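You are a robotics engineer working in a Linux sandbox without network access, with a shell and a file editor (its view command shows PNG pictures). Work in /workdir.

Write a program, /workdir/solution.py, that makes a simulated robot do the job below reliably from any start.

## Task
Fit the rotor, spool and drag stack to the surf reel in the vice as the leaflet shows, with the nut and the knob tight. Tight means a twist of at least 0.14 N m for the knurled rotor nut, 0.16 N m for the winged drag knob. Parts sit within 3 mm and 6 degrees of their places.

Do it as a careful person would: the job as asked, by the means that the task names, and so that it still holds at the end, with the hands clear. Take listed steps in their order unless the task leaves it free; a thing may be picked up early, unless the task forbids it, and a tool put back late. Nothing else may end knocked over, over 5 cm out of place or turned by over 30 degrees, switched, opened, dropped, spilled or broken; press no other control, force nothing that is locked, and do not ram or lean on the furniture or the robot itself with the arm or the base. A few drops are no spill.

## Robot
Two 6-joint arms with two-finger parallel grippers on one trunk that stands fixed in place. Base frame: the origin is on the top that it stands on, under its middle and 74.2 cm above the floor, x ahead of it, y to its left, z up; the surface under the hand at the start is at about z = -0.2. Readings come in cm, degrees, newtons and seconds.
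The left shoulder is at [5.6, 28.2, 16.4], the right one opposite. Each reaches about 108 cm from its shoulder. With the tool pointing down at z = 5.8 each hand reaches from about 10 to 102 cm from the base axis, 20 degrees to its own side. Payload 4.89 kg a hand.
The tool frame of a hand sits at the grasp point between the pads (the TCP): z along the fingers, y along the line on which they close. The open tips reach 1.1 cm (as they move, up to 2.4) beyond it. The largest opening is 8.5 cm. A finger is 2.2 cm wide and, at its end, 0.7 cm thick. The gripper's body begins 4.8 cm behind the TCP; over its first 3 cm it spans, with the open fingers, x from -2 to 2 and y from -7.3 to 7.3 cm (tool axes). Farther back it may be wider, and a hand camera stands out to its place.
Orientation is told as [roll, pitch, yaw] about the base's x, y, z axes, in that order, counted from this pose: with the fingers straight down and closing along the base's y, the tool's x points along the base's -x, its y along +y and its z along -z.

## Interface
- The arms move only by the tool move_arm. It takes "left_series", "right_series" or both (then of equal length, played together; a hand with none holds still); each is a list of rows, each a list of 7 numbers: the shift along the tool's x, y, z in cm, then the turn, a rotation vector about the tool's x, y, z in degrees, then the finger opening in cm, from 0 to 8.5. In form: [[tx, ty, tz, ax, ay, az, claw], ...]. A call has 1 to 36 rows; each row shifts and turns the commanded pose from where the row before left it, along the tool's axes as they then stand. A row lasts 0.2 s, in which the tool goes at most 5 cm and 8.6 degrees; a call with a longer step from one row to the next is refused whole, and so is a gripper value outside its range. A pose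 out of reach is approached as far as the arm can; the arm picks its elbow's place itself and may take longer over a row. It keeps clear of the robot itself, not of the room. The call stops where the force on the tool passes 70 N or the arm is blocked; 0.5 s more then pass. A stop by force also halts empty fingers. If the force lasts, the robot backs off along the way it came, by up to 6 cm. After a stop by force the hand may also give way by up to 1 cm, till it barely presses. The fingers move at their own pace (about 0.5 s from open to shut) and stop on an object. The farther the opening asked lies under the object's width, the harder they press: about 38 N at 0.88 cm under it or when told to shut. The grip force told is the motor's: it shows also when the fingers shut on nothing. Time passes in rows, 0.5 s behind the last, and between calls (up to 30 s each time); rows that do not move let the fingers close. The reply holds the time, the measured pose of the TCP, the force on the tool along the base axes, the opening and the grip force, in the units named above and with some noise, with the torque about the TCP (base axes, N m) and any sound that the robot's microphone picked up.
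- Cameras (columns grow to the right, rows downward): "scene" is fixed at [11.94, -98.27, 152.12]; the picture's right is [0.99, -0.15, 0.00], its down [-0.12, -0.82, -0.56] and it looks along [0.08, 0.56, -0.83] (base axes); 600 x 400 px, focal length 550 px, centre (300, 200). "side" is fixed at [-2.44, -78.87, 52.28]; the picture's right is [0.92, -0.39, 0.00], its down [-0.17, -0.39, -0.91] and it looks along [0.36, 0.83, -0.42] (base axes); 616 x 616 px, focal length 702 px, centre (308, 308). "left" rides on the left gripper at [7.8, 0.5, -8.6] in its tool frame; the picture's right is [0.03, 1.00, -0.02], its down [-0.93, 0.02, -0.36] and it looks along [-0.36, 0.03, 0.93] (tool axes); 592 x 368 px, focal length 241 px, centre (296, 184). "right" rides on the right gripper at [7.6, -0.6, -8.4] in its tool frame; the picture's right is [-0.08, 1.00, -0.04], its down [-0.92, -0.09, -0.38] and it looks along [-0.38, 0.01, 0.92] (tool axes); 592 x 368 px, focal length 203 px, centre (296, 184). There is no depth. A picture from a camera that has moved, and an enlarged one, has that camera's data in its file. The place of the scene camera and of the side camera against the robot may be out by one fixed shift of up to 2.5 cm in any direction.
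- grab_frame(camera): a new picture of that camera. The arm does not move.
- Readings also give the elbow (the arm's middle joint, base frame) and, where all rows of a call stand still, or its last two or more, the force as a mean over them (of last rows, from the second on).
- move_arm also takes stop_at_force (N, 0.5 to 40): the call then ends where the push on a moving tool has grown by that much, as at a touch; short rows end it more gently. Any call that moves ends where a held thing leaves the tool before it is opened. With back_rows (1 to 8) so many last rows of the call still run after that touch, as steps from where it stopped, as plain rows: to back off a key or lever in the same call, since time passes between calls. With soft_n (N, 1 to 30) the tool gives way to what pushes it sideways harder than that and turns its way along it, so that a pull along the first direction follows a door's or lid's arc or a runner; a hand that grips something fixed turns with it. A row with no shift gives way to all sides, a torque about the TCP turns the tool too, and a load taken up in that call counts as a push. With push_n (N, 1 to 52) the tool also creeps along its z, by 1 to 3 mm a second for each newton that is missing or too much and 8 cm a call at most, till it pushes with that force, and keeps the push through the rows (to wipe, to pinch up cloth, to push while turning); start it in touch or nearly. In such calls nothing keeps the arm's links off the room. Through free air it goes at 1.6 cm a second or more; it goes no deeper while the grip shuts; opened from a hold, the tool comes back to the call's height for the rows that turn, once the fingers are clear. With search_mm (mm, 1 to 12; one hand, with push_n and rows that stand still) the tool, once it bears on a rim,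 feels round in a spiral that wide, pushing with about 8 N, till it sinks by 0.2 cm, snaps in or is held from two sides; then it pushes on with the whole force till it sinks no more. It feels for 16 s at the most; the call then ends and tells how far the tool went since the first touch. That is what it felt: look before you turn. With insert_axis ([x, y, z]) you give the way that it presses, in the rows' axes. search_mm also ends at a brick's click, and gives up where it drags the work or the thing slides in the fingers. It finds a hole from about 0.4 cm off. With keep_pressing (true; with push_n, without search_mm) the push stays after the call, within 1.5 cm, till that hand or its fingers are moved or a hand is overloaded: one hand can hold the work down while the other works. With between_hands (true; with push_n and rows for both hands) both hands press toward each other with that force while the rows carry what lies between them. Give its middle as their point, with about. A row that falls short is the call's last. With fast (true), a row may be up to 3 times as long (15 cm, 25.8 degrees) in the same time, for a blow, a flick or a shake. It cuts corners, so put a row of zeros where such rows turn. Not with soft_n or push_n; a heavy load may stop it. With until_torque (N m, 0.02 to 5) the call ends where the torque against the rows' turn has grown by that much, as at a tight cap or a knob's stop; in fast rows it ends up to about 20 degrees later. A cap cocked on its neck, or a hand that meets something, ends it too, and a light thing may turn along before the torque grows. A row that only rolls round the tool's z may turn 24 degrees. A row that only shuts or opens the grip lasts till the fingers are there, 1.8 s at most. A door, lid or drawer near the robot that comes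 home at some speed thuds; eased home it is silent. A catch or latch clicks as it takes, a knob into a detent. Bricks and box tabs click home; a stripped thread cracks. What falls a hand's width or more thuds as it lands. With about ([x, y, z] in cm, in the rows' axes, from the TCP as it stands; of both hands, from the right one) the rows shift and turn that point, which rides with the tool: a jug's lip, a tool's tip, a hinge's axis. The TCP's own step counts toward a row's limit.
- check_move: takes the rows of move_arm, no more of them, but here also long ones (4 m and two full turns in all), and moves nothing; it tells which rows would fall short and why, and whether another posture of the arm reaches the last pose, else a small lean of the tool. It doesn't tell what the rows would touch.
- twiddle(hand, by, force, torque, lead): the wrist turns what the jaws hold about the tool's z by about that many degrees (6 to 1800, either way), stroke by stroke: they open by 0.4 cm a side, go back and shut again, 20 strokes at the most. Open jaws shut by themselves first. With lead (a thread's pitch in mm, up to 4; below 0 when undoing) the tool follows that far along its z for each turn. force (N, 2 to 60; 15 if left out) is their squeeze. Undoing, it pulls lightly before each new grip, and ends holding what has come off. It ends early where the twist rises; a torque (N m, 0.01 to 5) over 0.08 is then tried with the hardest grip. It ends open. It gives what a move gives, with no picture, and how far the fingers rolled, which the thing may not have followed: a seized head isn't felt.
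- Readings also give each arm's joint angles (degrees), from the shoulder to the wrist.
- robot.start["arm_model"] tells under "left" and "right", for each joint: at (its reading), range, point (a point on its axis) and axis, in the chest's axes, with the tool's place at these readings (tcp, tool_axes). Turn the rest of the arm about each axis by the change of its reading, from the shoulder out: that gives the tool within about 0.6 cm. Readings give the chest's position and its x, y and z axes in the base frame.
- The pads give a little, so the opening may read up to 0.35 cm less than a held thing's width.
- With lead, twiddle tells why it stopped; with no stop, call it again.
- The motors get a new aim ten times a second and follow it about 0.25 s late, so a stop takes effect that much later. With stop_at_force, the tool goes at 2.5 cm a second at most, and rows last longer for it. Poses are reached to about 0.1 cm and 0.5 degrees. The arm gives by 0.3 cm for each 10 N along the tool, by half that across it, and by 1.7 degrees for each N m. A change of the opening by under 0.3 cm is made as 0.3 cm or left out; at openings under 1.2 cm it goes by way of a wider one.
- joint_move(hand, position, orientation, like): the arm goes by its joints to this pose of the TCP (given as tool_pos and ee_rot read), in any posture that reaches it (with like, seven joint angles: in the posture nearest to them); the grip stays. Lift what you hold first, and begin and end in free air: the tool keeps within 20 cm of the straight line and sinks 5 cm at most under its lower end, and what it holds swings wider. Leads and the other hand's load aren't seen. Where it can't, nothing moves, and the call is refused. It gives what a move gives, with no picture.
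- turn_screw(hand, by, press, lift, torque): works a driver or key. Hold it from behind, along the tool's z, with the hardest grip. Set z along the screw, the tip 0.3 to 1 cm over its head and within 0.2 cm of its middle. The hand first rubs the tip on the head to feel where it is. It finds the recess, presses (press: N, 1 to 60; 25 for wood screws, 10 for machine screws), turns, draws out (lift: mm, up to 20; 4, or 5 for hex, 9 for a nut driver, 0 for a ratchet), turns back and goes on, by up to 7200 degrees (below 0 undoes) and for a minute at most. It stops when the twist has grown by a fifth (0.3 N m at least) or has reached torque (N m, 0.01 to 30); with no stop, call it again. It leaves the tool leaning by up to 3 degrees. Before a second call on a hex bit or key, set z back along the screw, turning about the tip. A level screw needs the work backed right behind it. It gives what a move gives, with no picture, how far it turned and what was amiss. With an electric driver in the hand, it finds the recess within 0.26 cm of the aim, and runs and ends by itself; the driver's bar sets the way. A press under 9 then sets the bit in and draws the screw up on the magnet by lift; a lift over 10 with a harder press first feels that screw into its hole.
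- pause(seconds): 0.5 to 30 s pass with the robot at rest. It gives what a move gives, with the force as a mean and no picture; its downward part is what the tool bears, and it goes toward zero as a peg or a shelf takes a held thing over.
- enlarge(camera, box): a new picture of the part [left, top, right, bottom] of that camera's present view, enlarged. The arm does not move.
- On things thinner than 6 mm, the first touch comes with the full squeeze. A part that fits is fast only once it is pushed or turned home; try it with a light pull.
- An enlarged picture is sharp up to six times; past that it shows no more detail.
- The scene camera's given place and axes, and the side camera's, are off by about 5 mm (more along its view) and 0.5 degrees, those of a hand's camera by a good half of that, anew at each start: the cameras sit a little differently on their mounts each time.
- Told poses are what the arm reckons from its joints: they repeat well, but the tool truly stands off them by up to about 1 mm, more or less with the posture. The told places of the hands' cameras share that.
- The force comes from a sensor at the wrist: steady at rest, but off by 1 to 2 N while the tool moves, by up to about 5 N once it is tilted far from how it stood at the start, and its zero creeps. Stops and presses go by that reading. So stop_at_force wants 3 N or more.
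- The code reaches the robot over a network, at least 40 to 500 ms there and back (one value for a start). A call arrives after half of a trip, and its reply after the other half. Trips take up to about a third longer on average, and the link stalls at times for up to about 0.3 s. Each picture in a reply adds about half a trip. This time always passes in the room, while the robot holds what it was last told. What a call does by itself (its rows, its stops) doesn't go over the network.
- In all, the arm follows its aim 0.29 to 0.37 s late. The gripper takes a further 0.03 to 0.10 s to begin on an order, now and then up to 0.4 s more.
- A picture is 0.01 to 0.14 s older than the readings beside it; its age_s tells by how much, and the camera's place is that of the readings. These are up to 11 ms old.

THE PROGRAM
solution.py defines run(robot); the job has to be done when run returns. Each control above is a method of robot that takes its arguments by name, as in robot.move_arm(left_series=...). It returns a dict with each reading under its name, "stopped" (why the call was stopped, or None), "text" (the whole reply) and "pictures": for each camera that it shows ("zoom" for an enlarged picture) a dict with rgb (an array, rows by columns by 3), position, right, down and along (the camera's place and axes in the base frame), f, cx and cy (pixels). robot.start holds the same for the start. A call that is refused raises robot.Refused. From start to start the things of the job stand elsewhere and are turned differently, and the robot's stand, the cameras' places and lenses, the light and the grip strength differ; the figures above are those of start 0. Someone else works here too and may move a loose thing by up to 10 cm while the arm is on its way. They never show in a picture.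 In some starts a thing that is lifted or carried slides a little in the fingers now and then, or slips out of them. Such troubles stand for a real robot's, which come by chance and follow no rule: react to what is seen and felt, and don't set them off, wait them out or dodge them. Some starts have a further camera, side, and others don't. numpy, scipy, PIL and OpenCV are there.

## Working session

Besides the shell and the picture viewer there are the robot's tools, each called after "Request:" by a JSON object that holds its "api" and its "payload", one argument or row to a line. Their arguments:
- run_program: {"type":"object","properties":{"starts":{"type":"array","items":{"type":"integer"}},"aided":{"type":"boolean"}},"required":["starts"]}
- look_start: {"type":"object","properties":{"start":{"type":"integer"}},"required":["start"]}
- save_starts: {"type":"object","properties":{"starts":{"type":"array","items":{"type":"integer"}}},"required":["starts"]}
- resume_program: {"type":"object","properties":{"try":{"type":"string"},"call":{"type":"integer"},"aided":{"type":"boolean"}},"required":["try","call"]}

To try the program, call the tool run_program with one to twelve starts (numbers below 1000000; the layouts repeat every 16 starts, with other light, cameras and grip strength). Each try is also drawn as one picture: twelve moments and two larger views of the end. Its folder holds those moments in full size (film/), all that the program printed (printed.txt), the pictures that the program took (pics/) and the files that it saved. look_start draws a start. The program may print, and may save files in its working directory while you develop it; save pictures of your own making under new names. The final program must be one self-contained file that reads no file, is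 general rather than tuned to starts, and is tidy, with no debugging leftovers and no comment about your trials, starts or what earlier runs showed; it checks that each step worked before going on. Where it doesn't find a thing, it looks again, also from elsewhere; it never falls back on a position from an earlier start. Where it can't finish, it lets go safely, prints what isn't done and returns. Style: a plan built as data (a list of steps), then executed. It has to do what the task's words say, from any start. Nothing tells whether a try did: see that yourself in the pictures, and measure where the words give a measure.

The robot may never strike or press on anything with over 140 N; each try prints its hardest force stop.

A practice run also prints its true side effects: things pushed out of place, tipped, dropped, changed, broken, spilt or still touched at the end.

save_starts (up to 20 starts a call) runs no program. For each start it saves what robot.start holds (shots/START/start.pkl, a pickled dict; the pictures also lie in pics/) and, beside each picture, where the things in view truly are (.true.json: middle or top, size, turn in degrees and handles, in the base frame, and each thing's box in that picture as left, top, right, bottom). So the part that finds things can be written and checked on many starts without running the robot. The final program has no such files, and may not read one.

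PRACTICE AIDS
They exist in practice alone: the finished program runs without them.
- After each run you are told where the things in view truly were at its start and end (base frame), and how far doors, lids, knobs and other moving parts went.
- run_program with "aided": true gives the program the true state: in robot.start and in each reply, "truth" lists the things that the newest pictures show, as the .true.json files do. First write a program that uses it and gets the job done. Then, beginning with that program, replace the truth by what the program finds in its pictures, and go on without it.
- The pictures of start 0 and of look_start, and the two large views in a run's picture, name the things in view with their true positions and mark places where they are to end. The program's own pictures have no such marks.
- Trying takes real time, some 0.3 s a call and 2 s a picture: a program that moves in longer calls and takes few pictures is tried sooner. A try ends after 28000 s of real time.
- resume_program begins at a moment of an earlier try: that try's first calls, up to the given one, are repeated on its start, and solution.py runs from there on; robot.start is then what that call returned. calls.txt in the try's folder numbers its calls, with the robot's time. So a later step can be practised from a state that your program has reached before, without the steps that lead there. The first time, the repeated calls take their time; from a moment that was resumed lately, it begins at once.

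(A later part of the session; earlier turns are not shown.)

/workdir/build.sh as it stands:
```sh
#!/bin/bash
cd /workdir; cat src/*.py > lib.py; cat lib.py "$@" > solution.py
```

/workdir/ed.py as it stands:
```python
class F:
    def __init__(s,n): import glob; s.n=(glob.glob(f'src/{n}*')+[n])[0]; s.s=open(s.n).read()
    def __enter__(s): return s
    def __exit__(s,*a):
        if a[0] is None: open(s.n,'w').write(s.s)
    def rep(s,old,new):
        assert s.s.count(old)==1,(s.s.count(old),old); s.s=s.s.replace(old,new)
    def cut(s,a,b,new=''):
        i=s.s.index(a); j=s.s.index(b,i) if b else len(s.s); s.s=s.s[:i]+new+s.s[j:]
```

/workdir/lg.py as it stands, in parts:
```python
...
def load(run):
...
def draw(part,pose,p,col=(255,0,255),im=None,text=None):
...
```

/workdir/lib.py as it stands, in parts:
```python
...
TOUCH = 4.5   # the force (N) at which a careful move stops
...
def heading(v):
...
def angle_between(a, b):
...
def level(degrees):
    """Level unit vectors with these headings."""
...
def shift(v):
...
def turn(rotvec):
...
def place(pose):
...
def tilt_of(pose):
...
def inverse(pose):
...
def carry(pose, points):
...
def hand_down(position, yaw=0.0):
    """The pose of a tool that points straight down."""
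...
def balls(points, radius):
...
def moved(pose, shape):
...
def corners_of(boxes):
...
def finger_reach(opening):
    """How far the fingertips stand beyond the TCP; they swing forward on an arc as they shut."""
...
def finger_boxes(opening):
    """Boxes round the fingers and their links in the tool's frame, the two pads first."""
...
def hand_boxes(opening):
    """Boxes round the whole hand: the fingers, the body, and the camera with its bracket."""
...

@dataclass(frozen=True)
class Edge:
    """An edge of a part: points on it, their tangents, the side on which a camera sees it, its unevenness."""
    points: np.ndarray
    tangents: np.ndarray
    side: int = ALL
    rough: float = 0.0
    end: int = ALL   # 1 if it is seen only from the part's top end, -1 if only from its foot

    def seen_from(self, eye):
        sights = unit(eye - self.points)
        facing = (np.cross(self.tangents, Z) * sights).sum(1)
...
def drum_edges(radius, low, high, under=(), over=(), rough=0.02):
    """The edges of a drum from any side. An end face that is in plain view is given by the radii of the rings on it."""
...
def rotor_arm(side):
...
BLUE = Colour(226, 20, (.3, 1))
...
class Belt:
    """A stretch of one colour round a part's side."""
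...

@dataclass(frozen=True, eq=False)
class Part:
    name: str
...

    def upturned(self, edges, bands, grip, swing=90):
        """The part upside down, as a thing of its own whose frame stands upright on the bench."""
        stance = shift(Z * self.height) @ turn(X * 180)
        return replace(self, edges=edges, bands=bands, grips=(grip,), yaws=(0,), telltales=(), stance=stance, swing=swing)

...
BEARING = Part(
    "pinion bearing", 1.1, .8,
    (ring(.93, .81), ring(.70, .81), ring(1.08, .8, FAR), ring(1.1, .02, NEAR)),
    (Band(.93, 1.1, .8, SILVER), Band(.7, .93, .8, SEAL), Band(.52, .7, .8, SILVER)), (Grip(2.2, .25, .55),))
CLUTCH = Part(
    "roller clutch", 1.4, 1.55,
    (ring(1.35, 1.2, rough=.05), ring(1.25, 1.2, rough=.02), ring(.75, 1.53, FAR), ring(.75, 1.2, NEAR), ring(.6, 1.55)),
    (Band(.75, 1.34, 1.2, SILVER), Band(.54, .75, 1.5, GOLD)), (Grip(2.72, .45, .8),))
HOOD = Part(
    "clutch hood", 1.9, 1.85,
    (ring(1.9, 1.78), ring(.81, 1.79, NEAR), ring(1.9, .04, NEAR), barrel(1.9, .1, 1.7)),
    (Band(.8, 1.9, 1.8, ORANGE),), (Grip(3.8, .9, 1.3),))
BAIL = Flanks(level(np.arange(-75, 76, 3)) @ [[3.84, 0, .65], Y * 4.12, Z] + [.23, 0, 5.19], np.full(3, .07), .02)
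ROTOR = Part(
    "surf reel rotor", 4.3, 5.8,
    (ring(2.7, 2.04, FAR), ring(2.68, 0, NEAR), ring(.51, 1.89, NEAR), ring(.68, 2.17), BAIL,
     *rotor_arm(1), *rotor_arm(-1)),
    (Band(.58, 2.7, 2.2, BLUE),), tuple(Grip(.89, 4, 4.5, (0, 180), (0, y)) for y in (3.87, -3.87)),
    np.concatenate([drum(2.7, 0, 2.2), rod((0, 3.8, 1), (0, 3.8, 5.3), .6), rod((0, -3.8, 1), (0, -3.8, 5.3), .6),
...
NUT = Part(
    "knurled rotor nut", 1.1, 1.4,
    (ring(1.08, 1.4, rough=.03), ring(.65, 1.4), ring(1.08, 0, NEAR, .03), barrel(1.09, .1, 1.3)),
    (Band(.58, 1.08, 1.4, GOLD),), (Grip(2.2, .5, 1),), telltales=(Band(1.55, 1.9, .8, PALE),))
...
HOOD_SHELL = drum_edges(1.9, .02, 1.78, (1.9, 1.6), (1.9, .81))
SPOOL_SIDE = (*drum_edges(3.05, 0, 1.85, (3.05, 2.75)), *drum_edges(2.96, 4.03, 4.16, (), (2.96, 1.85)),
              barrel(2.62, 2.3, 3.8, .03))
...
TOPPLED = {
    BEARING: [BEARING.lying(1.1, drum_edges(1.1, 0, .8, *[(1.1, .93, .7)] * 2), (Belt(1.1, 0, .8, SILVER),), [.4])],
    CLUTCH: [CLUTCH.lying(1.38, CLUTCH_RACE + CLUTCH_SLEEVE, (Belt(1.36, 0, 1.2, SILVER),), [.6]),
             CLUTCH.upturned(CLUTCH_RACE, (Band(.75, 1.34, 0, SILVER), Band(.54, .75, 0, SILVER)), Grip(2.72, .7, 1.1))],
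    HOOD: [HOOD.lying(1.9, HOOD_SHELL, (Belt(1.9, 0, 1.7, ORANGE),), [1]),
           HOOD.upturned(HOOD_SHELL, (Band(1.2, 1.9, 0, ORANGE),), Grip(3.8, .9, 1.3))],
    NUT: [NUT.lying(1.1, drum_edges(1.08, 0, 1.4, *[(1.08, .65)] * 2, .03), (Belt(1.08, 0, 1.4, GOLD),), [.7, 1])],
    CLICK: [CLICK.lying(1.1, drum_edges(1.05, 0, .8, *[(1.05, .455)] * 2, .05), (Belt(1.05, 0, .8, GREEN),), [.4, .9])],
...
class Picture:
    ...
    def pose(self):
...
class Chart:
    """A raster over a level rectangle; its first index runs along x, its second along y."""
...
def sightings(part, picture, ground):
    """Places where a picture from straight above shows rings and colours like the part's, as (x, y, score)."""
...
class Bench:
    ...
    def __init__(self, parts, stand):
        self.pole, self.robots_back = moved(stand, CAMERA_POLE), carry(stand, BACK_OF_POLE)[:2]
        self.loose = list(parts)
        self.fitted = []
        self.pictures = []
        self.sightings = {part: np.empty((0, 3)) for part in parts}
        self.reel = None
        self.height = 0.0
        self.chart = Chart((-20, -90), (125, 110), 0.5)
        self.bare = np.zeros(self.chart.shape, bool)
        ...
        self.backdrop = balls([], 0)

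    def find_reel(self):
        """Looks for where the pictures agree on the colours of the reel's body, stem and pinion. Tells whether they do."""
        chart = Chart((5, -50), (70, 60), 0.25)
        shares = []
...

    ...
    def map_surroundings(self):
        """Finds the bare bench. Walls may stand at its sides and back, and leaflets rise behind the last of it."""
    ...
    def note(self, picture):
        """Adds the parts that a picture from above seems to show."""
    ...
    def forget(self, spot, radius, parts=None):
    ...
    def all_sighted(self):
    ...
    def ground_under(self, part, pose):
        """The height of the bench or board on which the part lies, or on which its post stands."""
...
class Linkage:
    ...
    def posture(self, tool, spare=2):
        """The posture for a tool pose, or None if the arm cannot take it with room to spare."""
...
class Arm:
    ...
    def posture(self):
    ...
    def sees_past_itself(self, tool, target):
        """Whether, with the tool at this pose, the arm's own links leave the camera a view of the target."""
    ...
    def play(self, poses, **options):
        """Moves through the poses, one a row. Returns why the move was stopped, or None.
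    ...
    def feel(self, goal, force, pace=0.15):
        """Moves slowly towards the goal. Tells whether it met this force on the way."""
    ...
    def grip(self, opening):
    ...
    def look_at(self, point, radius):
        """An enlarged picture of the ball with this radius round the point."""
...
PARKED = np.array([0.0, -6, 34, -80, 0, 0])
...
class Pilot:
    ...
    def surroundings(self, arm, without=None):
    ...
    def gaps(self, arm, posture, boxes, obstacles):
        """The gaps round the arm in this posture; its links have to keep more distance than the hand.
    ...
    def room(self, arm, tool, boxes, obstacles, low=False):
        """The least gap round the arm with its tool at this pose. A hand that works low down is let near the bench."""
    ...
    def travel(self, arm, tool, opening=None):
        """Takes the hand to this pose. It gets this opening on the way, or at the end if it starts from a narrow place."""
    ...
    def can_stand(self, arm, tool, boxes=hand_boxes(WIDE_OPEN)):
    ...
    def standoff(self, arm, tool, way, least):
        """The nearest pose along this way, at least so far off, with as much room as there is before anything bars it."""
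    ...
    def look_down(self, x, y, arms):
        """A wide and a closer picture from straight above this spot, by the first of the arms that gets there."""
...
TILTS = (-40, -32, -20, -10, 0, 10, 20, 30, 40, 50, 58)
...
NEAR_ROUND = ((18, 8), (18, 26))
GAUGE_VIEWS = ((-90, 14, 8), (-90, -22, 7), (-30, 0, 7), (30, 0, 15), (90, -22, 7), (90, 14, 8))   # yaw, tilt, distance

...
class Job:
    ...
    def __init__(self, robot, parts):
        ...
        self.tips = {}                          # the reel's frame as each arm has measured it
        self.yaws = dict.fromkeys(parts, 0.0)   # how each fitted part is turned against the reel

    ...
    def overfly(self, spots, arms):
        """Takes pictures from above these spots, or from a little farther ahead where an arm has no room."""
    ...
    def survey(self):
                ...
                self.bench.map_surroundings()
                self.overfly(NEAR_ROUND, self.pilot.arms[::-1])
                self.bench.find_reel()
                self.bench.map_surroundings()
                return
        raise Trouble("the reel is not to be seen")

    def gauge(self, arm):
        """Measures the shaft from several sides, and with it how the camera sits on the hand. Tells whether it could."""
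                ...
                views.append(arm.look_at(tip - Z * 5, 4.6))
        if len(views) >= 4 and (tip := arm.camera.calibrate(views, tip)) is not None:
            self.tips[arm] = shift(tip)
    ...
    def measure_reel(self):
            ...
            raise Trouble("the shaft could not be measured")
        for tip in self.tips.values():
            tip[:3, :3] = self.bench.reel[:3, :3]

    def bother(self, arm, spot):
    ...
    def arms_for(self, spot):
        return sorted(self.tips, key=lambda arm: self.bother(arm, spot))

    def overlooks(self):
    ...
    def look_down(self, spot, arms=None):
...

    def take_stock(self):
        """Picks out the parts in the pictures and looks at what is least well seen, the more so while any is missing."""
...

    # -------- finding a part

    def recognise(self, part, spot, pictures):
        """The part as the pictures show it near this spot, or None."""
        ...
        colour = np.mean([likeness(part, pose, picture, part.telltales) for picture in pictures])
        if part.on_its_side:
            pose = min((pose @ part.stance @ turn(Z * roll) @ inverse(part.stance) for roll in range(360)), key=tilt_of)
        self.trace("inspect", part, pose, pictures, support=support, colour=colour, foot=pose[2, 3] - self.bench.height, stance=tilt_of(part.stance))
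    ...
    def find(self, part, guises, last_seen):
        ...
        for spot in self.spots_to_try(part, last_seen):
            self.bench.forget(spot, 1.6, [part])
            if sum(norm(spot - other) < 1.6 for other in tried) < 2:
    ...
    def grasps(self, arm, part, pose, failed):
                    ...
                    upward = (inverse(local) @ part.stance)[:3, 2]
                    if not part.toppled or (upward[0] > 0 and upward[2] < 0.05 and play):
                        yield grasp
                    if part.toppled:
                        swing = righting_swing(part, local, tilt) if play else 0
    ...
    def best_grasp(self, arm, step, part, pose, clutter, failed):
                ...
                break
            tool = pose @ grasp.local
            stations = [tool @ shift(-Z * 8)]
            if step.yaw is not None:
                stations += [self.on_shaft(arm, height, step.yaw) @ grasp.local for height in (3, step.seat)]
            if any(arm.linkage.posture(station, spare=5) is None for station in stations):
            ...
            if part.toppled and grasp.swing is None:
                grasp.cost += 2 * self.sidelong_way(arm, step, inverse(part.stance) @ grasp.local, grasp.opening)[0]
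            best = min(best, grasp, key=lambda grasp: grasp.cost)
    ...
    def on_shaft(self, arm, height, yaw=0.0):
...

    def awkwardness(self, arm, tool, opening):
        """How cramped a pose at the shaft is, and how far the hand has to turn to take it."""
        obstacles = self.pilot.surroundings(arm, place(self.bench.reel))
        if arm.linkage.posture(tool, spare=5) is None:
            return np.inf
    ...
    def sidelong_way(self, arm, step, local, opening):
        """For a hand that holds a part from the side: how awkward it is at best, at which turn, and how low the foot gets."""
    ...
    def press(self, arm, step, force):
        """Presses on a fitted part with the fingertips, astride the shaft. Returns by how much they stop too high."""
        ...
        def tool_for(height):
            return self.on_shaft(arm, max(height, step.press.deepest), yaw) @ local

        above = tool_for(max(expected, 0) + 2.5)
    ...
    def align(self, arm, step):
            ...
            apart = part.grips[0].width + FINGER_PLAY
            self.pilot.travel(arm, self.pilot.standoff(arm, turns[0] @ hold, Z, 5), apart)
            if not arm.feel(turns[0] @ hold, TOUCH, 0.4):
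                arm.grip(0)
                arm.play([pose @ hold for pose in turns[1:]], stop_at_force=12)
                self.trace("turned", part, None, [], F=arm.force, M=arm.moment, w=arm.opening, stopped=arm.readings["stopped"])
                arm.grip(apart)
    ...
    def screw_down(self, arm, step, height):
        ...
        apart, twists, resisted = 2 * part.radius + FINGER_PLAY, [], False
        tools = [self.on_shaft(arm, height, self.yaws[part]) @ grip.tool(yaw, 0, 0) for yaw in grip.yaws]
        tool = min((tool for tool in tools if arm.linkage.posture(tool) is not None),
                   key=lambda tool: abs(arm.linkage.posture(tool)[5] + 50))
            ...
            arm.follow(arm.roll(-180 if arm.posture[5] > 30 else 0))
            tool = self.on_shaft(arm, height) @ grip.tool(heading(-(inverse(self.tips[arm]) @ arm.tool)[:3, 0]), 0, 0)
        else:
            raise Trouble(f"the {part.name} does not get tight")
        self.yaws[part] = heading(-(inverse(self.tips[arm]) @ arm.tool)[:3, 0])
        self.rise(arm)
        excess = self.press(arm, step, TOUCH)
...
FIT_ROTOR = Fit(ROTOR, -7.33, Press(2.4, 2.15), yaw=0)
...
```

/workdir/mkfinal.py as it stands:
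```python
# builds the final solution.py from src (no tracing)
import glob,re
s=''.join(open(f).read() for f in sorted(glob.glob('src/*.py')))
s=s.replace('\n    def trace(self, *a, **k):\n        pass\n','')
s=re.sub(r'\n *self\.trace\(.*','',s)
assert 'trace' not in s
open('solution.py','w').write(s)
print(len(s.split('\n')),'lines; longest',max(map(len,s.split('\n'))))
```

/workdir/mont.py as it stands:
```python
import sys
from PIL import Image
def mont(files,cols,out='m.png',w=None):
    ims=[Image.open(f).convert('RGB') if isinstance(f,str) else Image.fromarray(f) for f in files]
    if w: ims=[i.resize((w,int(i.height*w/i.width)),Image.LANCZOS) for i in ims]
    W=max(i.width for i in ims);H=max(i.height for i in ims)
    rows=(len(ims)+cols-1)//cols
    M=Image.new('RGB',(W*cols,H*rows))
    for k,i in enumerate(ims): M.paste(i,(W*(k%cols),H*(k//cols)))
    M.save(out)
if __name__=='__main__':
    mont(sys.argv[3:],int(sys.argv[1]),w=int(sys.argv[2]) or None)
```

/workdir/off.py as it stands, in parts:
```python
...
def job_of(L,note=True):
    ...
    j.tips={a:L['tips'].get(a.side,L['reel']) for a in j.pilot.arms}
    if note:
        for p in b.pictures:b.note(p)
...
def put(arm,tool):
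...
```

```bash
cd /workdir; cut -c1-260 runs/062_start176/printed.txt | head -30; ls runs/062_start176/pics | tail -3; python mont.py 2 616 $(ls runs/062_start176/pics/*side.png | tail -1) $(ls runs/062_start176/pics/*scene.png | tail -1)
```

```text
Done: survey the bench.
26 0 [ 6.8  4.   4.   4.  -1.8  3. ] [ 70. -57. 131.  -0.   0.  -0.] left hand would fall short: row 1 (row 1: the arm would meet the robot's body; short by 0.5 cm and 3.0 degrees; no clear posture reaches the last pose
26 2 [ 6.8  4.   4.   4.  -0.9  3. ] [ 67. -54. 131.   1.   1.  -3.] every row is in reach
26 4 [ 6.8  4.   4.   4.  -0.1  3. ] [ 65. -52. 130.   3.   3.  -5.] every row is in reach
26 6 [6.8 4.  4.  4.  0.7 3. ] [ 63. -50. 130.   5.   4.  -7.] every row is in reach
26 9 [6.8 4.  4.  4.  1.9 3. ] [ 60. -47. 129.   7.   5. -10.] every row is in reach
20 0 [ 6.8  4.   4.   4.  -2.9  3. ] [ 70. -59. 140.  -0.   0.  -0.] left hand would fall short: row 1 (row 1: the arm would meet the robot's body; short by 1.8 cm and 4.0 degrees; no clear posture reaches the last pose
20 2 [ 6.8  4.   4.   4.  -1.8  3. ] [ 67. -56. 140.   1.   1.  -3.] left hand would fall short: row 1 (row 1: the arm would meet the robot's body; short by 1.0 cm and 2.0 degrees; no clear posture reaches the last pose
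20 4 [ 6.8  4.   4.   4.  -1.   3. ] [ 65. -54. 139.   3.   3.  -5.] every row is in reach
20 6 [ 6.8  4.   4.   4.  -0.   3. ] [ 63. -52. 139.   5.   4.  -7.] every row is in reach
20 9 [6.8 4.  4.  4.  1.4 3. ] [ 60. -48. 138.   7.   5. -10.] every row is in reach
15 0 [ 6.8  3.6 -0.2  4.  -3.3  3. ] [ 70. -60. 148.  -0.   0.  -0.] left hand would fall short: row 1 (row 1: the arm would meet the robot's body; short by 2.9 cm and 4.0 degrees; no clear posture reaches the last pose
15 2 [ 6.8  3.6  0.3  4.  -2.   3. ] [ 67. -57. 147.   1.   1.  -3.] left hand would fall short: row 1 (row 1: the arm would meet the robot's body; short by 1.5 cm and 2.0 degrees; no clear posture reaches the last pose
15 4 [ 6.8  3.5  0.8  4.  -1.1  3. ] [ 65. -54. 147.   3.   3.  -5.] every row is in reach
15 6 [6.8 3.4 1.3 4.  0.1 3. ] [ 63. -51. 146.   5.   4.  -7.] every row is in reach
15 9 [6.8 3.3 2.1 4.  1.8 3. ] [ 60. -48. 145.   7.   5. -10.] every row is in reach
12 0 [ 6.6  0.6 -3.   2.9 -3.3  3. ] [ 70. -60. 152.  -0.   0.  -0.] left hand would fall short: row 1 (row 1: the arm would meet the robot's body; short by 3.4 cm and 4.0 degrees; no clear posture reaches the last pose
12 2 [ 6.5  0.6 -2.4  3.7 -1.9  3. ] [ 67. -57. 152.   1.   1.  -3.] left hand would fall short: row 1 (row 1: the arm would meet the robot's body; short by 2.3 cm and 2.0 degrees; no clear posture reaches the last pose
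12 4 [ 6.5  0.5 -1.7  4.  -0.7  3. ] [ 65. -53. 151.   3.   3.  -5.] left hand would fall short: row 1 (row 1: the arm would meet the robot's body; short by 1.8 cm and 2.0 degrees; no clear posture reaches the last pose
12 6 [ 6.4  0.4 -1.1  4.   0.5  3. ] [ 63. -50. 150.   5.   4.  -7.] left hand would fall short: row 1 (row 1: the arm would meet the robot's body; short by 1.3 cm and 1.0 degrees; no clear posture reaches the last pose
12 9 [ 6.3  0.3 -0.2  4.   2.5  3. ] [ 60. -46. 149.   7.   5. -10.] every row is in reach
9 None [0.  0.2 0.3] [-9.1, 14.38, 44.89] [-60.0, -47.8, 0.0, 131.7, 76.8, 95.5, 10.6] ead pan, tilt: [62.1, 56.8]
6 None [-0.1 -0.  -0.2] [-8.11, 12.09, 43.11] [-63.5, -51.1, 0.0, 132.6, 76.9, 93.8, 6.5] ead pan, tilt: [62.1, 56.8]
4 None [ 0.1  0.  -0.2] [-7.7, 10.91, 42.01] [-65.0, -53.0, 0.0, 133.2, 77.2, 92.7, 4.9] ead pan, tilt: [62.1, 56.8]
2 None [ 0.5 -0.7  0.3] [-7.1, 10.01, 41.21] [-66.6, -54.3, 0.0, 133.5, 77.1, 91.9, 3.7] ead pan, tilt: [62.1, 56.8]
0 None [ 2.  -2.   0.3] [-7.1, 10.01, 41.21] [-66.6, -54.3, 0.0, 133.5, 77.1, 91.9, 3.7] ead pan, tilt: [62.1, 56.8]
Done: probe.
real 45 s, cpu 4 s
                                                                                                                                                                                                                                                                    
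061_side.png
062_scene.json
062_scene.png
```

View /workdir/m.png

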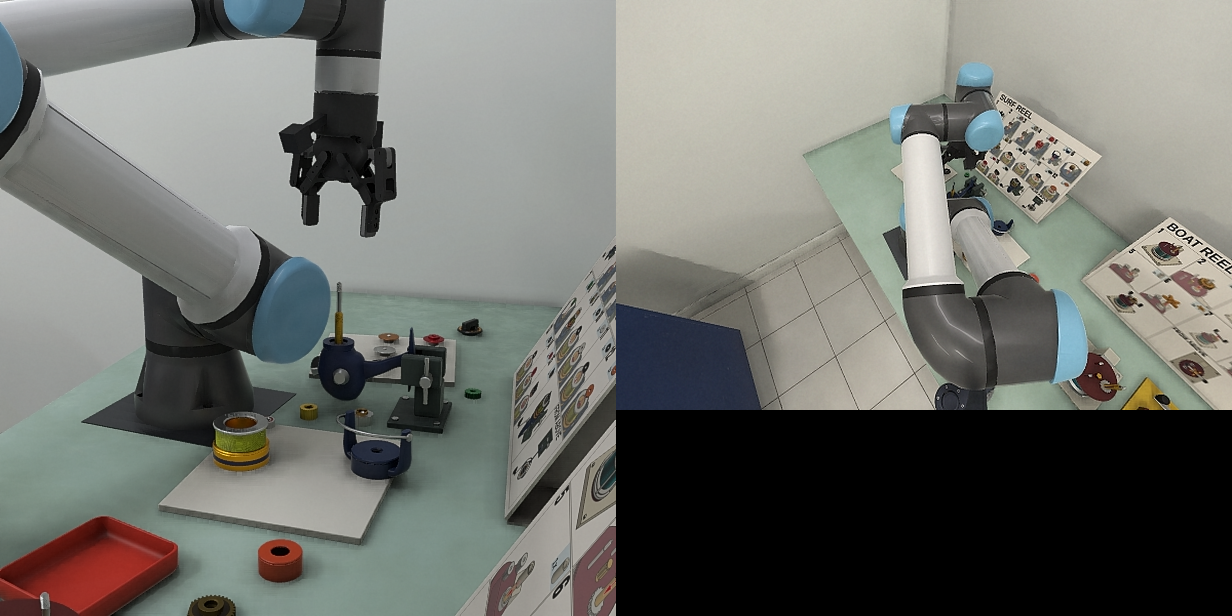

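```bash
cd /workdir; ./build.sh; python mkfinal.py; cat > t62.py <<'E'
from off import *
L=load('062_start176');j=job_of(L,False);b=j.bench
arm=j.pilot.arms[0];tip=place(b.reel);out=heading(tip-arm.linkage.shoulder)
obs=j.pilot.surroundings(arm,tip)
for z,w in ((14.2,3.2),(19,5.2)):
  for lean in (6,8):
   for side in (0,40,-40):
    rows=[]
    for yaw in range(-90,240,30):
        t=shift([*tip[:2],z-2.4])@turn(level(out+side+90)*lean)@hand_down([0,0,2.4],yaw)
        p=arm.linkage.posture(t)
        if p is not None: g=j.pilot.gaps(arm,p,hand_boxes(w),obs);rows.append(f'{p[5]:.0f}:{g[2]:.1f}')
    print(z,lean,side,g[3:],*rows)
E
python t62.py; cat t43.py; cat t54.py
```

```text
2164 lines; longest 128
14.2 6 0 [4.  0.5 3. ] 152:3.9 122:2.3 92:2.2 62:2.2 32:1.4 2:0.7 -28:0.8 -58:2.3 -88:2.2 -118:2.2 -148:3.5
14.2 6 40 [4.   0.21 3.  ] 159:3.1 129:1.4 99:1.1 69:1.1 39:1.0 9:0.5 -21:0.5 -51:1.4 -81:1.1 -111:1.1 -141:2.1
14.2 6 -40 [ 4.   -1.07  3.  ] 149:3.9 119:2.3 89:2.4 59:2.4 29:1.0 -1:0.3 -31:0.5 -61:2.3 -91:2.4 -121:2.4 -151:3.9
14.2 8 0 [4.   1.81 3.  ] 150:4.0 120:2.9 90:2.9 60:2.9 30:2.0 0:1.4 -30:1.5 -60:2.9 -90:2.9 -120:2.9 -150:4.0
14.2 8 40 [4.   1.43 3.  ] 158:3.4 128:1.8 98:1.6 68:1.6 38:1.5 8:1.0 -22:1.0 -52:1.8 -82:1.6 -112:1.6 -142:2.3
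14.2 8 -40 [ 4.   -0.37  3.  ] 145:4.0 115:3.0 85:3.0 55:3.1 25:1.4 -5:0.9 -35:1.1 -65:3.0 -95:3.0 -125:3.1 -155:4.0
19 6 0 [4.   0.23 3.  ] 152:4.0 122:3.4 92:3.4 62:3.4 32:4.0 2:4.0 -28:4.0 -58:3.4 -88:3.4 -118:3.4 -148:4.0
19 6 40 [4.   0.11 3.  ] 159:3.9 129:2.5 99:2.3 69:2.3 39:3.1 9:4.0 -21:3.9 -51:2.5 -81:2.3 -111:2.3 -141:3.1
19 6 -40 [ 4.  -1.3  3. ] 149:4.0 119:3.6 89:3.7 59:3.6 29:4.0 -1:4.0 -31:4.0 -61:3.6 -91:3.7 -121:3.6 -151:4.0
19 8 0 [4.   1.33 3.  ] 150:4.0 120:3.9 90:4.0 60:3.9 30:4.0 0:4.0 -30:4.0 -60:3.9 -90:4.0 -120:3.9 -150:4.0
19 8 40 [4.   1.16 3.  ] 158:4.0 128:2.8 98:2.5 68:2.5 38:3.3 8:4.0 -22:4.0 -52:2.8 -82:2.5 -112:2.5 -142:3.3
19 8 -40 [ 4.   -0.79  3.  ] 145:4.0 115:4.0 85:4.0 55:4.0 25:4.0 -5:4.0 -35:4.0 -65:4.0 -95:4.0 -125:4.0 -155:4.0
# offline kinematic rehearsal of toppled recoveries
from off import *
import time,collections
rng=np.random.default_rng(int(sys.argv[1]))
def play(self,poses,**o):
    for p in poses: assert self.linkage.posture(p,spare=-1) is not None
    put(self,poses[-1]);self.readings[self.side+'_grip_width']=max(self.claw,W[0] if self.claw<W[0] and W[1] else 0);self.readings[self.side+'_grasp_force']=20
Arm.play=play
W=[0,False]
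Job.clutter=lambda *a:balls([],0);Job.inspect_again=lambda *a:None;Job.check_load=lambda *a:0
def approach(self,part,pose,grasp):
    arm,tool=grasp.arm,pose@grasp.local;hover=tool@shift(-Z*(part.height-grasp.grip.low+.9));arm.claw=grasp.opening;W[:]=grasp.grip.width,True
    self.pilot.travel(arm,self.pilot.standoff(arm,hover,-tool[:3,2],5));arm.glide(tool)
Job.approach=approach
def tr(self,tag,part,pose,pics,**v):
    if tag=='grasp': print(f" [{v['side'][0]} {v['kind']} c{v['cost']:.1f} t{v['tilt']:.0f} sw{v['swing']}]",end='')
    if tag=='laying': print(f" lay c{v['cost']:.1f} {v['at'][:2]}",end='')
    if tag=='down': print(f" down {v['foot']:.1f}",end='')
Job.trace=tr
for r in sys.argv[2:]:
    L=load('035_start'+r);j=job_of(L);b=j.bench
    for a in j.pilot.arms: put(a,a.linkage.tool(PARKED))
    for step in PLAN:
        if not isinstance(step,Fit): continue
        l=b.leads(step.part,.3)
        if l: b.forget(l[0],step.part.radius+.7)
        for g in TOPPLED.get(step.part,[]):
            while True:
                pose=shift(np.r_[place(b.reel)[:2]+rng.uniform(-1,1,2)*[18,25],b.height])@turn(Z*rng.uniform(0,360))
                if gap_between(moved(pose,g.body),np.concatenate([b.obstacles(),b.pole]+[a.linkage.foot for a in j.pilot.arms]))>0.2: break
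            print(r,g.name[-6:],int(tilt_of(g.stance)),place(pose)[:2].round(),end='');t=time.time()
            for a in j.arms_for(place(pose)):
                v=j.pilot.viewpoint(a,place(pose),g.radius,[],[])
                if v is not None: j.pilot.travel(a,v);break
            ok=j.bring(step,Find(1,g,pose,[]),[])
            try:
                if ok: j.press(j.pilot.arm,step,10)
                else: j.pilot.park(j.pilot.arm)
            except Trouble as e: print('AFTER',e);put(j.pilot.arm,j.pilot.arm.linkage.tool(PARKED))
            b.sightings[step.part]=np.empty((0,3))
            print(' %.0fs'%(time.time()-t))
        b.mount(step.part,b.reel@shift(Z*step.seat))
from off import *
for r in sys.argv[1:]:
    L=load(r);j=job_of(L);b=j.bench
    print(b.walls, b.robots_back)
    tip=place(b.reel)
    for arm in j.pilot.arms:
        print(arm.side, arm.linkage.shoulder, arm.linkage.offset, j.pilot.gaps(arm,PARKED,hand_boxes(8.5),j.pilot.surroundings(arm)))
        for yaw, tilt, distance in GAUGE_VIEWS:
            tool = hand_down(tip, heading(tip - arm.linkage.shoulder) + yaw) @ turn(Y * tilt) @ shift(-Z * distance)
            p=arm.linkage.posture(tool)
            print('  ',p,j.pilot.gaps(arm,p,hand_boxes(8.5),j.pilot.surroundings(arm)))
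```

```bash
cd /workdir; python - <<'E'
from ed import F
with F('d') as f:
    f.rep("Chart((-20, -90), (125, 110), 0.5)","Chart((-20, -90), (125, 150), 0.5)")
    f.rep("Chart((5, -50), (70, 60), 0.25)","Chart((5, -50), (70, 95), 0.25)")
with F('b2') as f:
    f.rep('''@dataclass(frozen=True, eq=False)
class Part:''','''@dataclass(frozen=True)
class Askew(Grip):
    """A hold on a toppled part that is reckoned along its bore, as if it stood upright."""
    stance: np.ndarray = None

    def tool(self, yaw, tilt, floor):
        return self.stance @ super().tool(yaw, tilt, 0)


@dataclass(frozen=True, eq=False)
class Part:''')
    f.rep('''    def upturned(self''','''    def tumbled(self, middle, edges, bands, tilt, roll):
        """The same for a part that is not round, and lies rolled so far about its bore."""
        lying = self.lying(middle, edges, bands, [], tilt=tilt)
        stance = lying.stance @ turn(Z * roll)
        return replace(lying, grips=tuple(Askew(**vars(grip), stance=stance) for grip in self.grips),
                       shape=moved(stance, self.shape), stance=stance)

    def upturned(self''')
    f.rep('''SPOOL_SIDE =''','''ROTOR_SIDE = (*drum_edges(2.69, 0, 2.04, (2.68, 2.2), (2.7, .68)), BAIL, rotor_arm(1)[0], rotor_arm(-1)[0])
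SPOOL_SIDE =''')
    f.rep('''    NUT: [NUT.lying''','''    ROTOR: [ROTOR.tumbled(middle, ROTOR_SIDE, (Belt(2.7, 0, 2, BLUE),), tilt, side * roll)
            for middle, tilt, roll in ((3, 82, 25), (2.2, 105, 160)) for side in (1, -1)],
    NUT: [NUT.lying''')
with F('g') as f:
    f.rep("GAUGE_VIEWS =","LEANS = range(0, 18, 2)\nGAUGE_VIEWS =")
    f.rep('''        self.yaws = dict''','''        self.leans = {}                         # by how much each hand has to lean to have room at the shaft
        self.yaws = dict''')
    f.rep('''                self.overfly(NEAR_ROUND, self.pilot.arms[::-1])
''','''                self.overfly(NEAR_ROUND, self.pilot.arms[::-1])
                while self.fill_in(22):
                    self.bench.find_reel()
''')
    f.cut("    def gauge(self, arm):","        if len(views) >= 4",'''    def outward(self, arm, lean):
        """The turn by which a hand at the shaft leans away from its arm's base."""
        return turn(level(heading(place(self.bench.reel) - arm.linkage.shoulder) + 90) * lean)

    def least_lean(self, arm):
        """Nought, unless the reel stands so near to the arm's base that an upright hand would leave the elbow no room."""
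        tip = place(self.bench.reel)
        obstacles, upright = self.pilot.surroundings(arm, tip), hand_down(Z * 2.4, heading(tip - arm.linkage.shoulder))

        def shortfall(lean):
            postures = [arm.linkage.posture(shift(tip + Z * height) @ self.outward(arm, lean) @ upright) for height in (-5, 3)]
            return -min(self.pilot.gaps(arm, posture, hand_boxes(3), obstacles)[2:5].min(initial=0) for posture in postures)
        return min(LEANS, key=shortfall)

    def gauge(self, arm):
        """Measures the shaft from several sides, and with it how the camera sits on the hand. Tells whether it could."""
        tip, views = place(self.bench.reel), []
        for yaw, tilt, distance in GAUGE_VIEWS:
            view = hand_down(Z * 0, heading(tip - arm.linkage.shoulder) + yaw) @ turn(Y * tilt) @ shift(-Z * distance)
            for tool in (shift(tip) @ self.outward(arm, lean) @ view for lean in LEANS):
                if self.pilot.can_stand(arm, tool) and arm.sees_past_itself(tool, tip - Z * 5):
                    self.pilot.travel(arm, tool)
                    views.append(arm.look_at(tip - Z * 5, 4.6))
                    break
''')
    f.rep('''        for tip in self.tips.values():
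            tip[:3, :3] = self.bench.reel[:3, :3]
''','''        for arm, tip in self.tips.items():
            tip[:3, :3], self.leans[arm] = self.bench.reel[:3, :3], self.least_lean(arm)
''')
    f.rep("return sorted(self.tips, key=","return sorted(self.tips or self.pilot.arms, key=")
    f.cut("    def take_stock(self):","    # -------- finding a part",'''    def fill_in(self, spacing):
        """Looks down on the least well seen place round the reel, if no view so far is this near it. Returns the pictures."""
        distances = cdist(self.overlooks(), [place(picture.pose)[:2] for picture in self.bench.pictures]).min(1)
        spots = self.overlooks()[np.argsort(-distances)[:np.sum(distances > spacing)]]
        fresh = next(filter(None, (self.pilot.look_down(*spot, self.arms_for(spot)) for spot in spots)), [])
        self.bench.pictures += fresh
        self.bench.map_surroundings()
        return fresh

    def take_stock(self):
        """Picks out the parts in the pictures, and takes more of them while any part is missing."""
        fresh = self.bench.pictures
        while fresh:
            for picture in fresh:
                self.bench.note(picture)
            fresh = [] if self.bench.all_sighted() else self.fill_in(14)

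''')
    f.rep("        if part.on_its_side:\n            pose = min(","        if part.on_its_side and part.shape is None:\n            pose = min(")
    f.rep("self.bench.forget(spot, 1.6, [part])","self.bench.forget(spot, max(1.6, 1.2 * part.radius), [part])")
    f.rep("                    if not part.toppled or (upward[0] > 0 and upward[2] < 0.05 and play):\n                        yield grasp\n",
"""                    if (upward[0] > 0 and upward[2] < 0.05 and play) if part.toppled else abs(tilt) >= self.leans[arm]:
                        yield grasp
""")
    f.rep("""            tool = pose @ grasp.local
            stations =""","""            tool, hold = pose @ grasp.local, inverse(part.stance) @ grasp.local
            stations =""")
    f.rep("step.yaw) @ grasp.local for","step.yaw) @ hold for")
    f.rep("self.sidelong_way(arm, step, inverse(part.stance) @ grasp.local, grasp.opening)[0]","self.sidelong_way(arm, step, hold, grasp.opening)[0]")
    f.rep('''    def awkwardness(self, arm, tool, opening):
        """How cramped a pose at the shaft is, and how far the hand has to turn to take it."""
        obstacles = self.pilot.surroundings(arm, place(self.bench.reel))
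''','''    def eased(self, arm, tool, opening):
        """A pose at the shaft; an upright one is leant about the fingertips as the arm needs it, without lowering them."""
        if angle_between(tool[:3, 2], -Z) > 1:
            return tool
        pivot, pads = shift(carry(tool, Z * finger_reach(opening))), corners_of(finger_boxes(opening)[:2])
        leant = pivot @ self.outward(arm, self.leans[arm]) @ inverse(pivot) @ tool
        return shift(Z * (carry(tool, pads)[..., 2].min() - carry(leant, pads)[..., 2].min())) @ leant

    def awkwardness(self, arm, tool, opening):
        """How cramped a pose at the shaft is, and how far the hand has to turn to take it."""
        obstacles, tool = self.pilot.surroundings(arm, place(self.bench.reel)), self.eased(arm, tool, opening)
''')
    f.rep("            return self.on_shaft(arm, max(height, step.press.deepest), yaw) @ local\n","            return self.eased(arm, self.on_shaft(arm, max(height, step.press.deepest), yaw) @ local, opening)\n")
    f.rep('''            self.pilot.travel(arm, self.pilot.standoff(arm, turns[0] @ hold, Z, 5), apart)
            if not arm.feel(turns[0] @ hold, TOUCH, 0.4):
                arm.grip(0)
                arm.play([pose @ hold for pose in turns[1:]], stop_at_force=12)
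''','''            first, *onward = (self.eased(arm, stop @ hold, apart) for stop in turns)
            self.pilot.travel(arm, self.pilot.standoff(arm, first, Z, 5), apart)
            if not arm.feel(first, TOUCH, 0.4):
                arm.grip(0)
                arm.play(onward, stop_at_force=12)
''')
    f.rep('''        tools = [self.on_shaft(arm, height, self.yaws[part]) @ grip.tool(yaw, 0, 0) for yaw in grip.yaws]
''','''
        def tool_for(yaw):
            return self.eased(arm, self.on_shaft(arm, height) @ grip.tool(yaw, 0, 0), grip.width)

        def present_yaw():
            return heading(-(inverse(self.tips[arm]) @ arm.tool)[:3, 0])

        tools = [tool_for(self.yaws[part] + yaw) for yaw in grip.yaws]
''')
    f.rep("            tool = self.on_shaft(arm, height) @ grip.tool(heading(-(inverse(self.tips[arm]) @ arm.tool)[:3, 0]), 0, 0)\n","            tool = tool_for(present_yaw())\n")
    f.rep("        self.yaws[part] = heading(-(inverse(self.tips[arm]) @ arm.tool)[:3, 0])\n","        self.yaws[part] = present_yaw()\n")
with F('off.py') as f: f.rep("    if note:","    j.leans={a:j.least_lean(a) for a in j.tips}\n    if note:")
E
./build.sh; cat > t63.py <<'E'
# lying rotor offline
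from off import *
from mont import mont
import time
L=load('052_start179');j=job_of(L);b=j.bench
for a in j.pilot.arms: put(a,a.linkage.tool(PARKED))
b.sightings[ROTOR]=np.empty((0,3))
j.trace=lambda tag,part,pose,pics,**v:print('  ',tag,{k:np.round(x,2) if not isinstance(x,(str,type(None))) else x for k,x in v.items() if k[0]!='_'},part.middle(pose),tilt_of(pose).round())
ims=[]
for i,spot in ((42,(27.1,-15.6)),(47,(28.2,-12.4)),(44,(26.3,-15.2))):
    e=L['log'][i];P=e['pictures']
    for p in P: del p.unhidden
    t=time.time();F=[j.recognise(g,np.r_[spot,b.height+.8],P) for g in TOPPLED[ROTOR]];f=max(filter(None,F),key=lambda f:f.merit,default=None)
    print(i,time.time()-t,f and (ROTOR.middle(f.pose@f.part.stance),tilt_of(f.pose@f.part.stance)))
    if f:
        ims+=[draw(f.part,f.pose,p) for p in P]
        for a in j.pilot.arms:
            g=j.best_grasp(a,FIT_ROTOR,f.part,f.pose,balls([],0),[]);print(a.side,g.cost,g.swing,type(g.grip),g.grip and (f.pose@g.local)[:3,2])
mont(ims,3,w=500)
E
python t63.py | sed 's/np.float64//g'
```

```text
   inspect {'support': (0.72), 'colour': (0.99), 'foot': (0.52), 'stance': (82.0)} [ 27.14 -13.87   2.6 ] 11.0
   inspect {'support': (0.57), 'colour': (0.99), 'foot': (0.72), 'stance': (82.0)} [ 27.18 -13.86   2.6 ] 24.0
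   inspect {'support': (0.63), 'colour': (0.99), 'foot': (1.35), 'stance': (105.0)} [ 27.11 -13.85   2.45] 27.0
   inspect {'support': (0.79), 'colour': (0.99), 'foot': (1.35), 'stance': (105.0)} [ 27.14 -13.86   2.6 ] 16.0
42 27.400476932525635 (array([ 27.14, -13.86,   2.6 ]), (91.91067837655505))
left 10.311921711218083 0 <class 'lib.Dab'> [ 0.5  -0.26 -0.83]
right 10.165969433314547 0 <class 'lib.Dab'> [ 0.37 -0.18 -0.91]
   inspect {'support': (0.57), 'colour': (0.99), 'foot': (0.57), 'stance': (82.0)} [ 27.22 -13.89   2.62] 13.0
   inspect {'support': (0.59), 'colour': (0.99), 'foot': (0.71), 'stance': (82.0)} [ 27.23 -13.88   2.63] 22.0
   inspect {'support': (0.64), 'colour': (0.99), 'foot': (1.64), 'stance': (105.0)} [ 27.21 -13.89   2.61] 34.0
   inspect {'support': (0.76), 'colour': (0.99), 'foot': (1.39), 'stance': (105.0)} [ 27.17 -13.91   2.64] 16.0
47 25.916540145874023 (array([ 27.17, -13.91,   2.64]), (92.19373736587141))
left 10.3120837280817 0 <class 'lib.Dab'> [ 0.5  -0.27 -0.82]
right 10.16611175320258 0 <class 'lib.Dab'> [ 0.37 -0.19 -0.91]
   inspect {'support': (0.67), 'colour': (0.99), 'foot': (0.52), 'stance': (82.0)} [ 27.17 -13.87   2.61] 11.0
   inspect {'support': (0.55), 'colour': (0.99), 'foot': (0.43), 'stance': (82.0)} [ 27.24 -13.92   2.5 ] 13.0
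   inspect {'support': (0.71), 'colour': (0.99), 'foot': (1.71), 'stance': (105.0)} [ 27.18 -13.87   2.59] 38.0
   inspect {'support': (0.75), 'colour': (0.99), 'foot': (1.37), 'stance': (105.0)} [ 27.17 -13.88   2.62] 16.0
44 27.12140917778015 (array([ 27.17, -13.88,   2.62]), (91.6453685802309))
left 10.311847671094156 0 <class 'lib.Dab'> [ 0.5  -0.26 -0.83]
right 10.165894123043396 0 <class 'lib.Dab'> [ 0.37 -0.18 -0.91]
```

View /workdir/m.png

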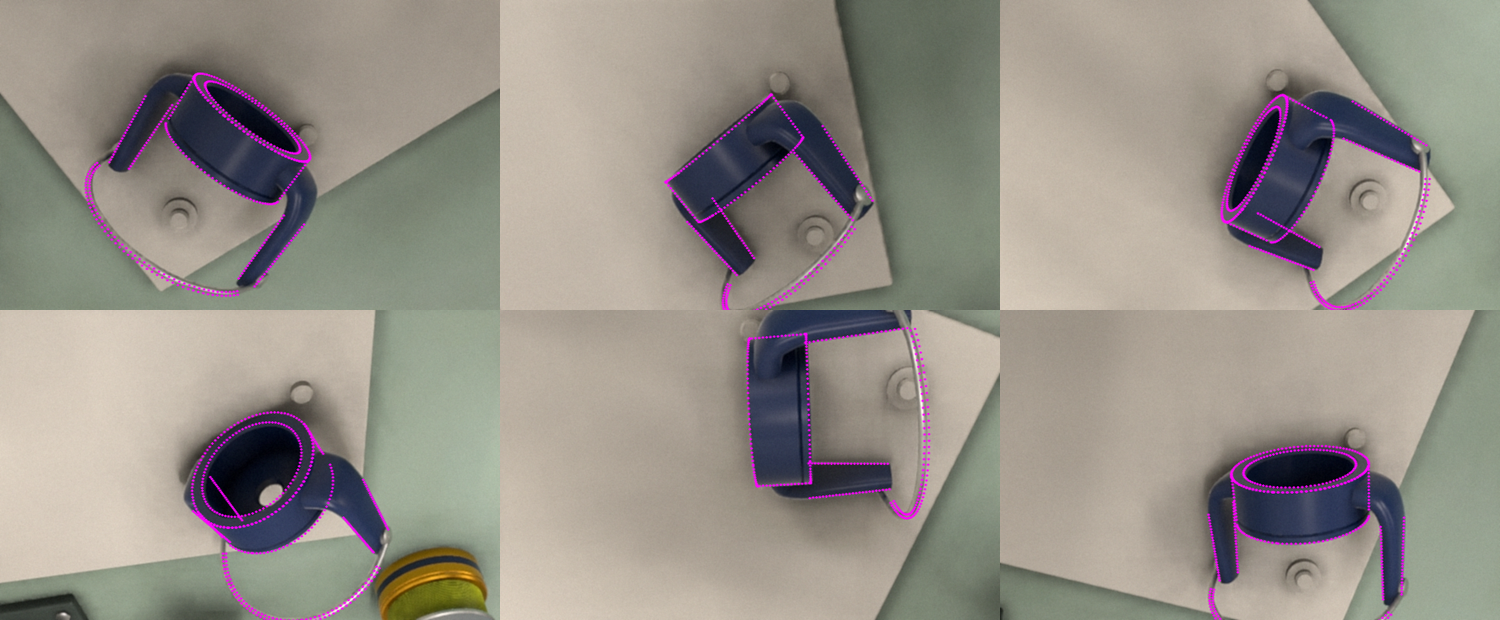

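```bash
cd /workdir; cat > t64.py <<'E'
from off import *
L=load('052_start179');j=job_of(L);b=j.bench
for a in j.pilot.arms: put(a,a.linkage.tool(PARKED))
b.sightings[ROTOR]=np.empty((0,3))
for p in (BEARING,CLUTCH,HOOD): b.loose.remove(p)
P=L['log'][42]['pictures']
for p in P: del p.unhidden
f=j.recognise(TOPPLED[ROTOR][3],np.r_[27.1,-13.9,b.height+.8],P);part,pose=f.part,f.pose
pickle.dump(pose,open('rotor179.pkl','wb'))
print(pose@part.stance,b.height,b.ground_under(part,pose),place(b.reel))
for arm in j.pilot.arms:
  obs=j.pilot.surroundings(arm,place(pose))
  for grip in part.grips:
    for yaw in grip.yaws:
      for tilt in TILTS:
        local=grip.tool(yaw,tilt,0);tool=pose@local
        if tool[2,2]>-.2 or tool[2,3]<4: continue
        hold=inverse(part.stance)@local
        low=carry(tool,corners_of(hand_boxes(1.9)))[...,2].min(1)-b.ground_under(part,pose)
        print(arm.side[0],yaw,tilt,tool[:3,2],arm.linkage.posture(tool),j.pilot.gaps(arm,arm.linkage.posture(tool),hand_boxes(1.9),obs)[1:],low[4:].min().round(1),[round(float(j.awkwardness(arm,j.on_shaft(arm,h)@hold,1.9)),1) for h in (3,-7.33)])
E
python t64.py
```

```text
Traceback (most recent call last):
  File "/workdir/t64.py", line 8, in <module>
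    f=j.recognise(TOPPLED[ROTOR][3],np.r_[27.1,-13.9,b.height+.8],P);part,pose=f.part,f.pose
                                                                               ^^^^^^
AttributeError: 'NoneType' object has no attribute 'part'
```

```bash
cd /workdir; sed -i 's/^f=j.recognise/j.trace=lambda tag,part,pose,pics,**v:print(v,part.middle(pose),tilt_of(pose).round())\nj.recognise(TOPPLED[ROTOR][3],np.r_[27.1,-13.9,b.height+.8],P)\nf=j.recognise/; s/27.1,-13.9,b.height+.8\],P);/27.1,-15.6,b.height+.8],P);/' t64.py; python t64.py | sed 's/np.float64//g'
```

```text
{'support': (0.5323334631865991), 'colour': (0.9632421112060547), 'foot': (1.4272908585039976), 'stance': (105.00000000000001)} [ 27.38 -14.15   2.71] 13.0
{'support': (0.7877585280687618), 'colour': (0.9882938681296931), 'foot': (1.3519011316890241), 'stance': (105.00000000000001)} [ 27.14 -13.86   2.6 ] 16.0
[[  0.44   0.82  -0.37  28.22]
 [  0.21   0.31   0.93 -16.56]
 [  0.88  -0.48  -0.03   2.7 ]
 [  0.     0.     0.     1.  ]] -0.8651841695875024 0.3514421183477496 [31.84 -1.23 15.73]
l 0 20 [ 0.2  -0.94 -0.27] [-44.89  56.32 135.77 -71.59 -31.84 -20.01] [-2.51  4.    4.   -5.26  3.  ] -3.6 [0.1, 0.1]
l 0 30 [ 0.1  -0.91 -0.41] [-42.82  47.16 138.67 -59.39 -36.54 -12.42] [-2.58  4.    4.   -0.6   3.  ] -1.6 [0.1, 0.1]
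l 0 40 [ 0.   -0.84 -0.54] [-41.82  37.21 139.16 -46.41 -38.78  -3.99] [-1.81  4.    4.    3.36  3.  ] 0.7 [0.1, 0.1]
l 0 50 [-0.1  -0.75 -0.65] [-41.74  28.41 136.78 -33.52 -38.81   4.15] [-0.58  4.    4.    1.18  3.  ] 2.9 [0.1, 0.1]
l 0 58 [-0.17 -0.67 -0.73] [-42.19  23.49 132.96 -23.72 -37.61   9.91] [ 0.96  4.    4.   -0.03  3.  ] 3.9 [0.1, 0.1]
l 180 -40 [ 0.   -0.84 -0.54] None [-inf -inf -inf -inf -inf] 2.7 [0.1, 0.1]
l 180 -32 [ 0.08 -0.9  -0.44] [-42.53  45.18 138.98 -56.83 -37.19 169.24] [-0.42  4.    4.    0.36  3.  ] 2.1 [0.1, 0.1]
l 180 -20 [ 0.2  -0.94 -0.27] [-44.89  56.32 135.77 -71.59 -31.84 159.99] [-1.59  4.    4.   -5.26  3.  ] 0.7 [0.1, 0.1]
r 0 20 [ 0.2  -0.94 -0.27] [ 63.06  35.51 105.29  70.32 -37.18 137.84] [-2.51  4.    4.    0.11  3.  ] -3.6 [0.1, 0.1]
r 0 30 [ 0.1  -0.91 -0.41] [ 60.16  30.61 107.66  60.92 -32.68 131.46] [-2.58  4.    4.    2.2   3.  ] -1.6 [0.1, 0.1]
r 0 40 [ 0.   -0.84 -0.54] [ 56.77  25.88 110.22  52.62 -27.7  125.66] [-1.81  4.    4.    3.37  3.  ] 0.7 [0.1, 0.1]
r 0 50 [-0.1  -0.75 -0.65] [ 52.85  21.34 112.97  45.42 -22.25 120.27] [-0.58  4.    4.    1.18  3.  ] 2.9 [0.1, 0.1]
r 0 58 [-0.17 -0.67 -0.73] [ 49.34  17.86 115.31  40.47 -17.59 116.16] [ 0.96  4.    4.   -0.03  3.  ] 3.9 [0.1, 0.1]
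r 180 -40 [ 0.   -0.84 -0.54] [ 56.77  25.88 110.22  52.62 -27.7  -54.34] [0.4  1.41 4.   3.37 3.  ] 2.7 [0.1, 0.1]
r 180 -32 [ 0.08 -0.9  -0.44] [ 59.53  29.65 108.16  59.17 -31.73 -49.74] [-0.42  0.67  4.    2.71  3.  ] 2.1 [0.1, 0.1]
r 180 -20 [ 0.2  -0.94 -0.27] [ 63.06  35.51 105.29  70.32 -37.18 -42.16] [-1.59 -0.38  4.    0.11  3.  ] 0.7 [0.1, 0.1]
```

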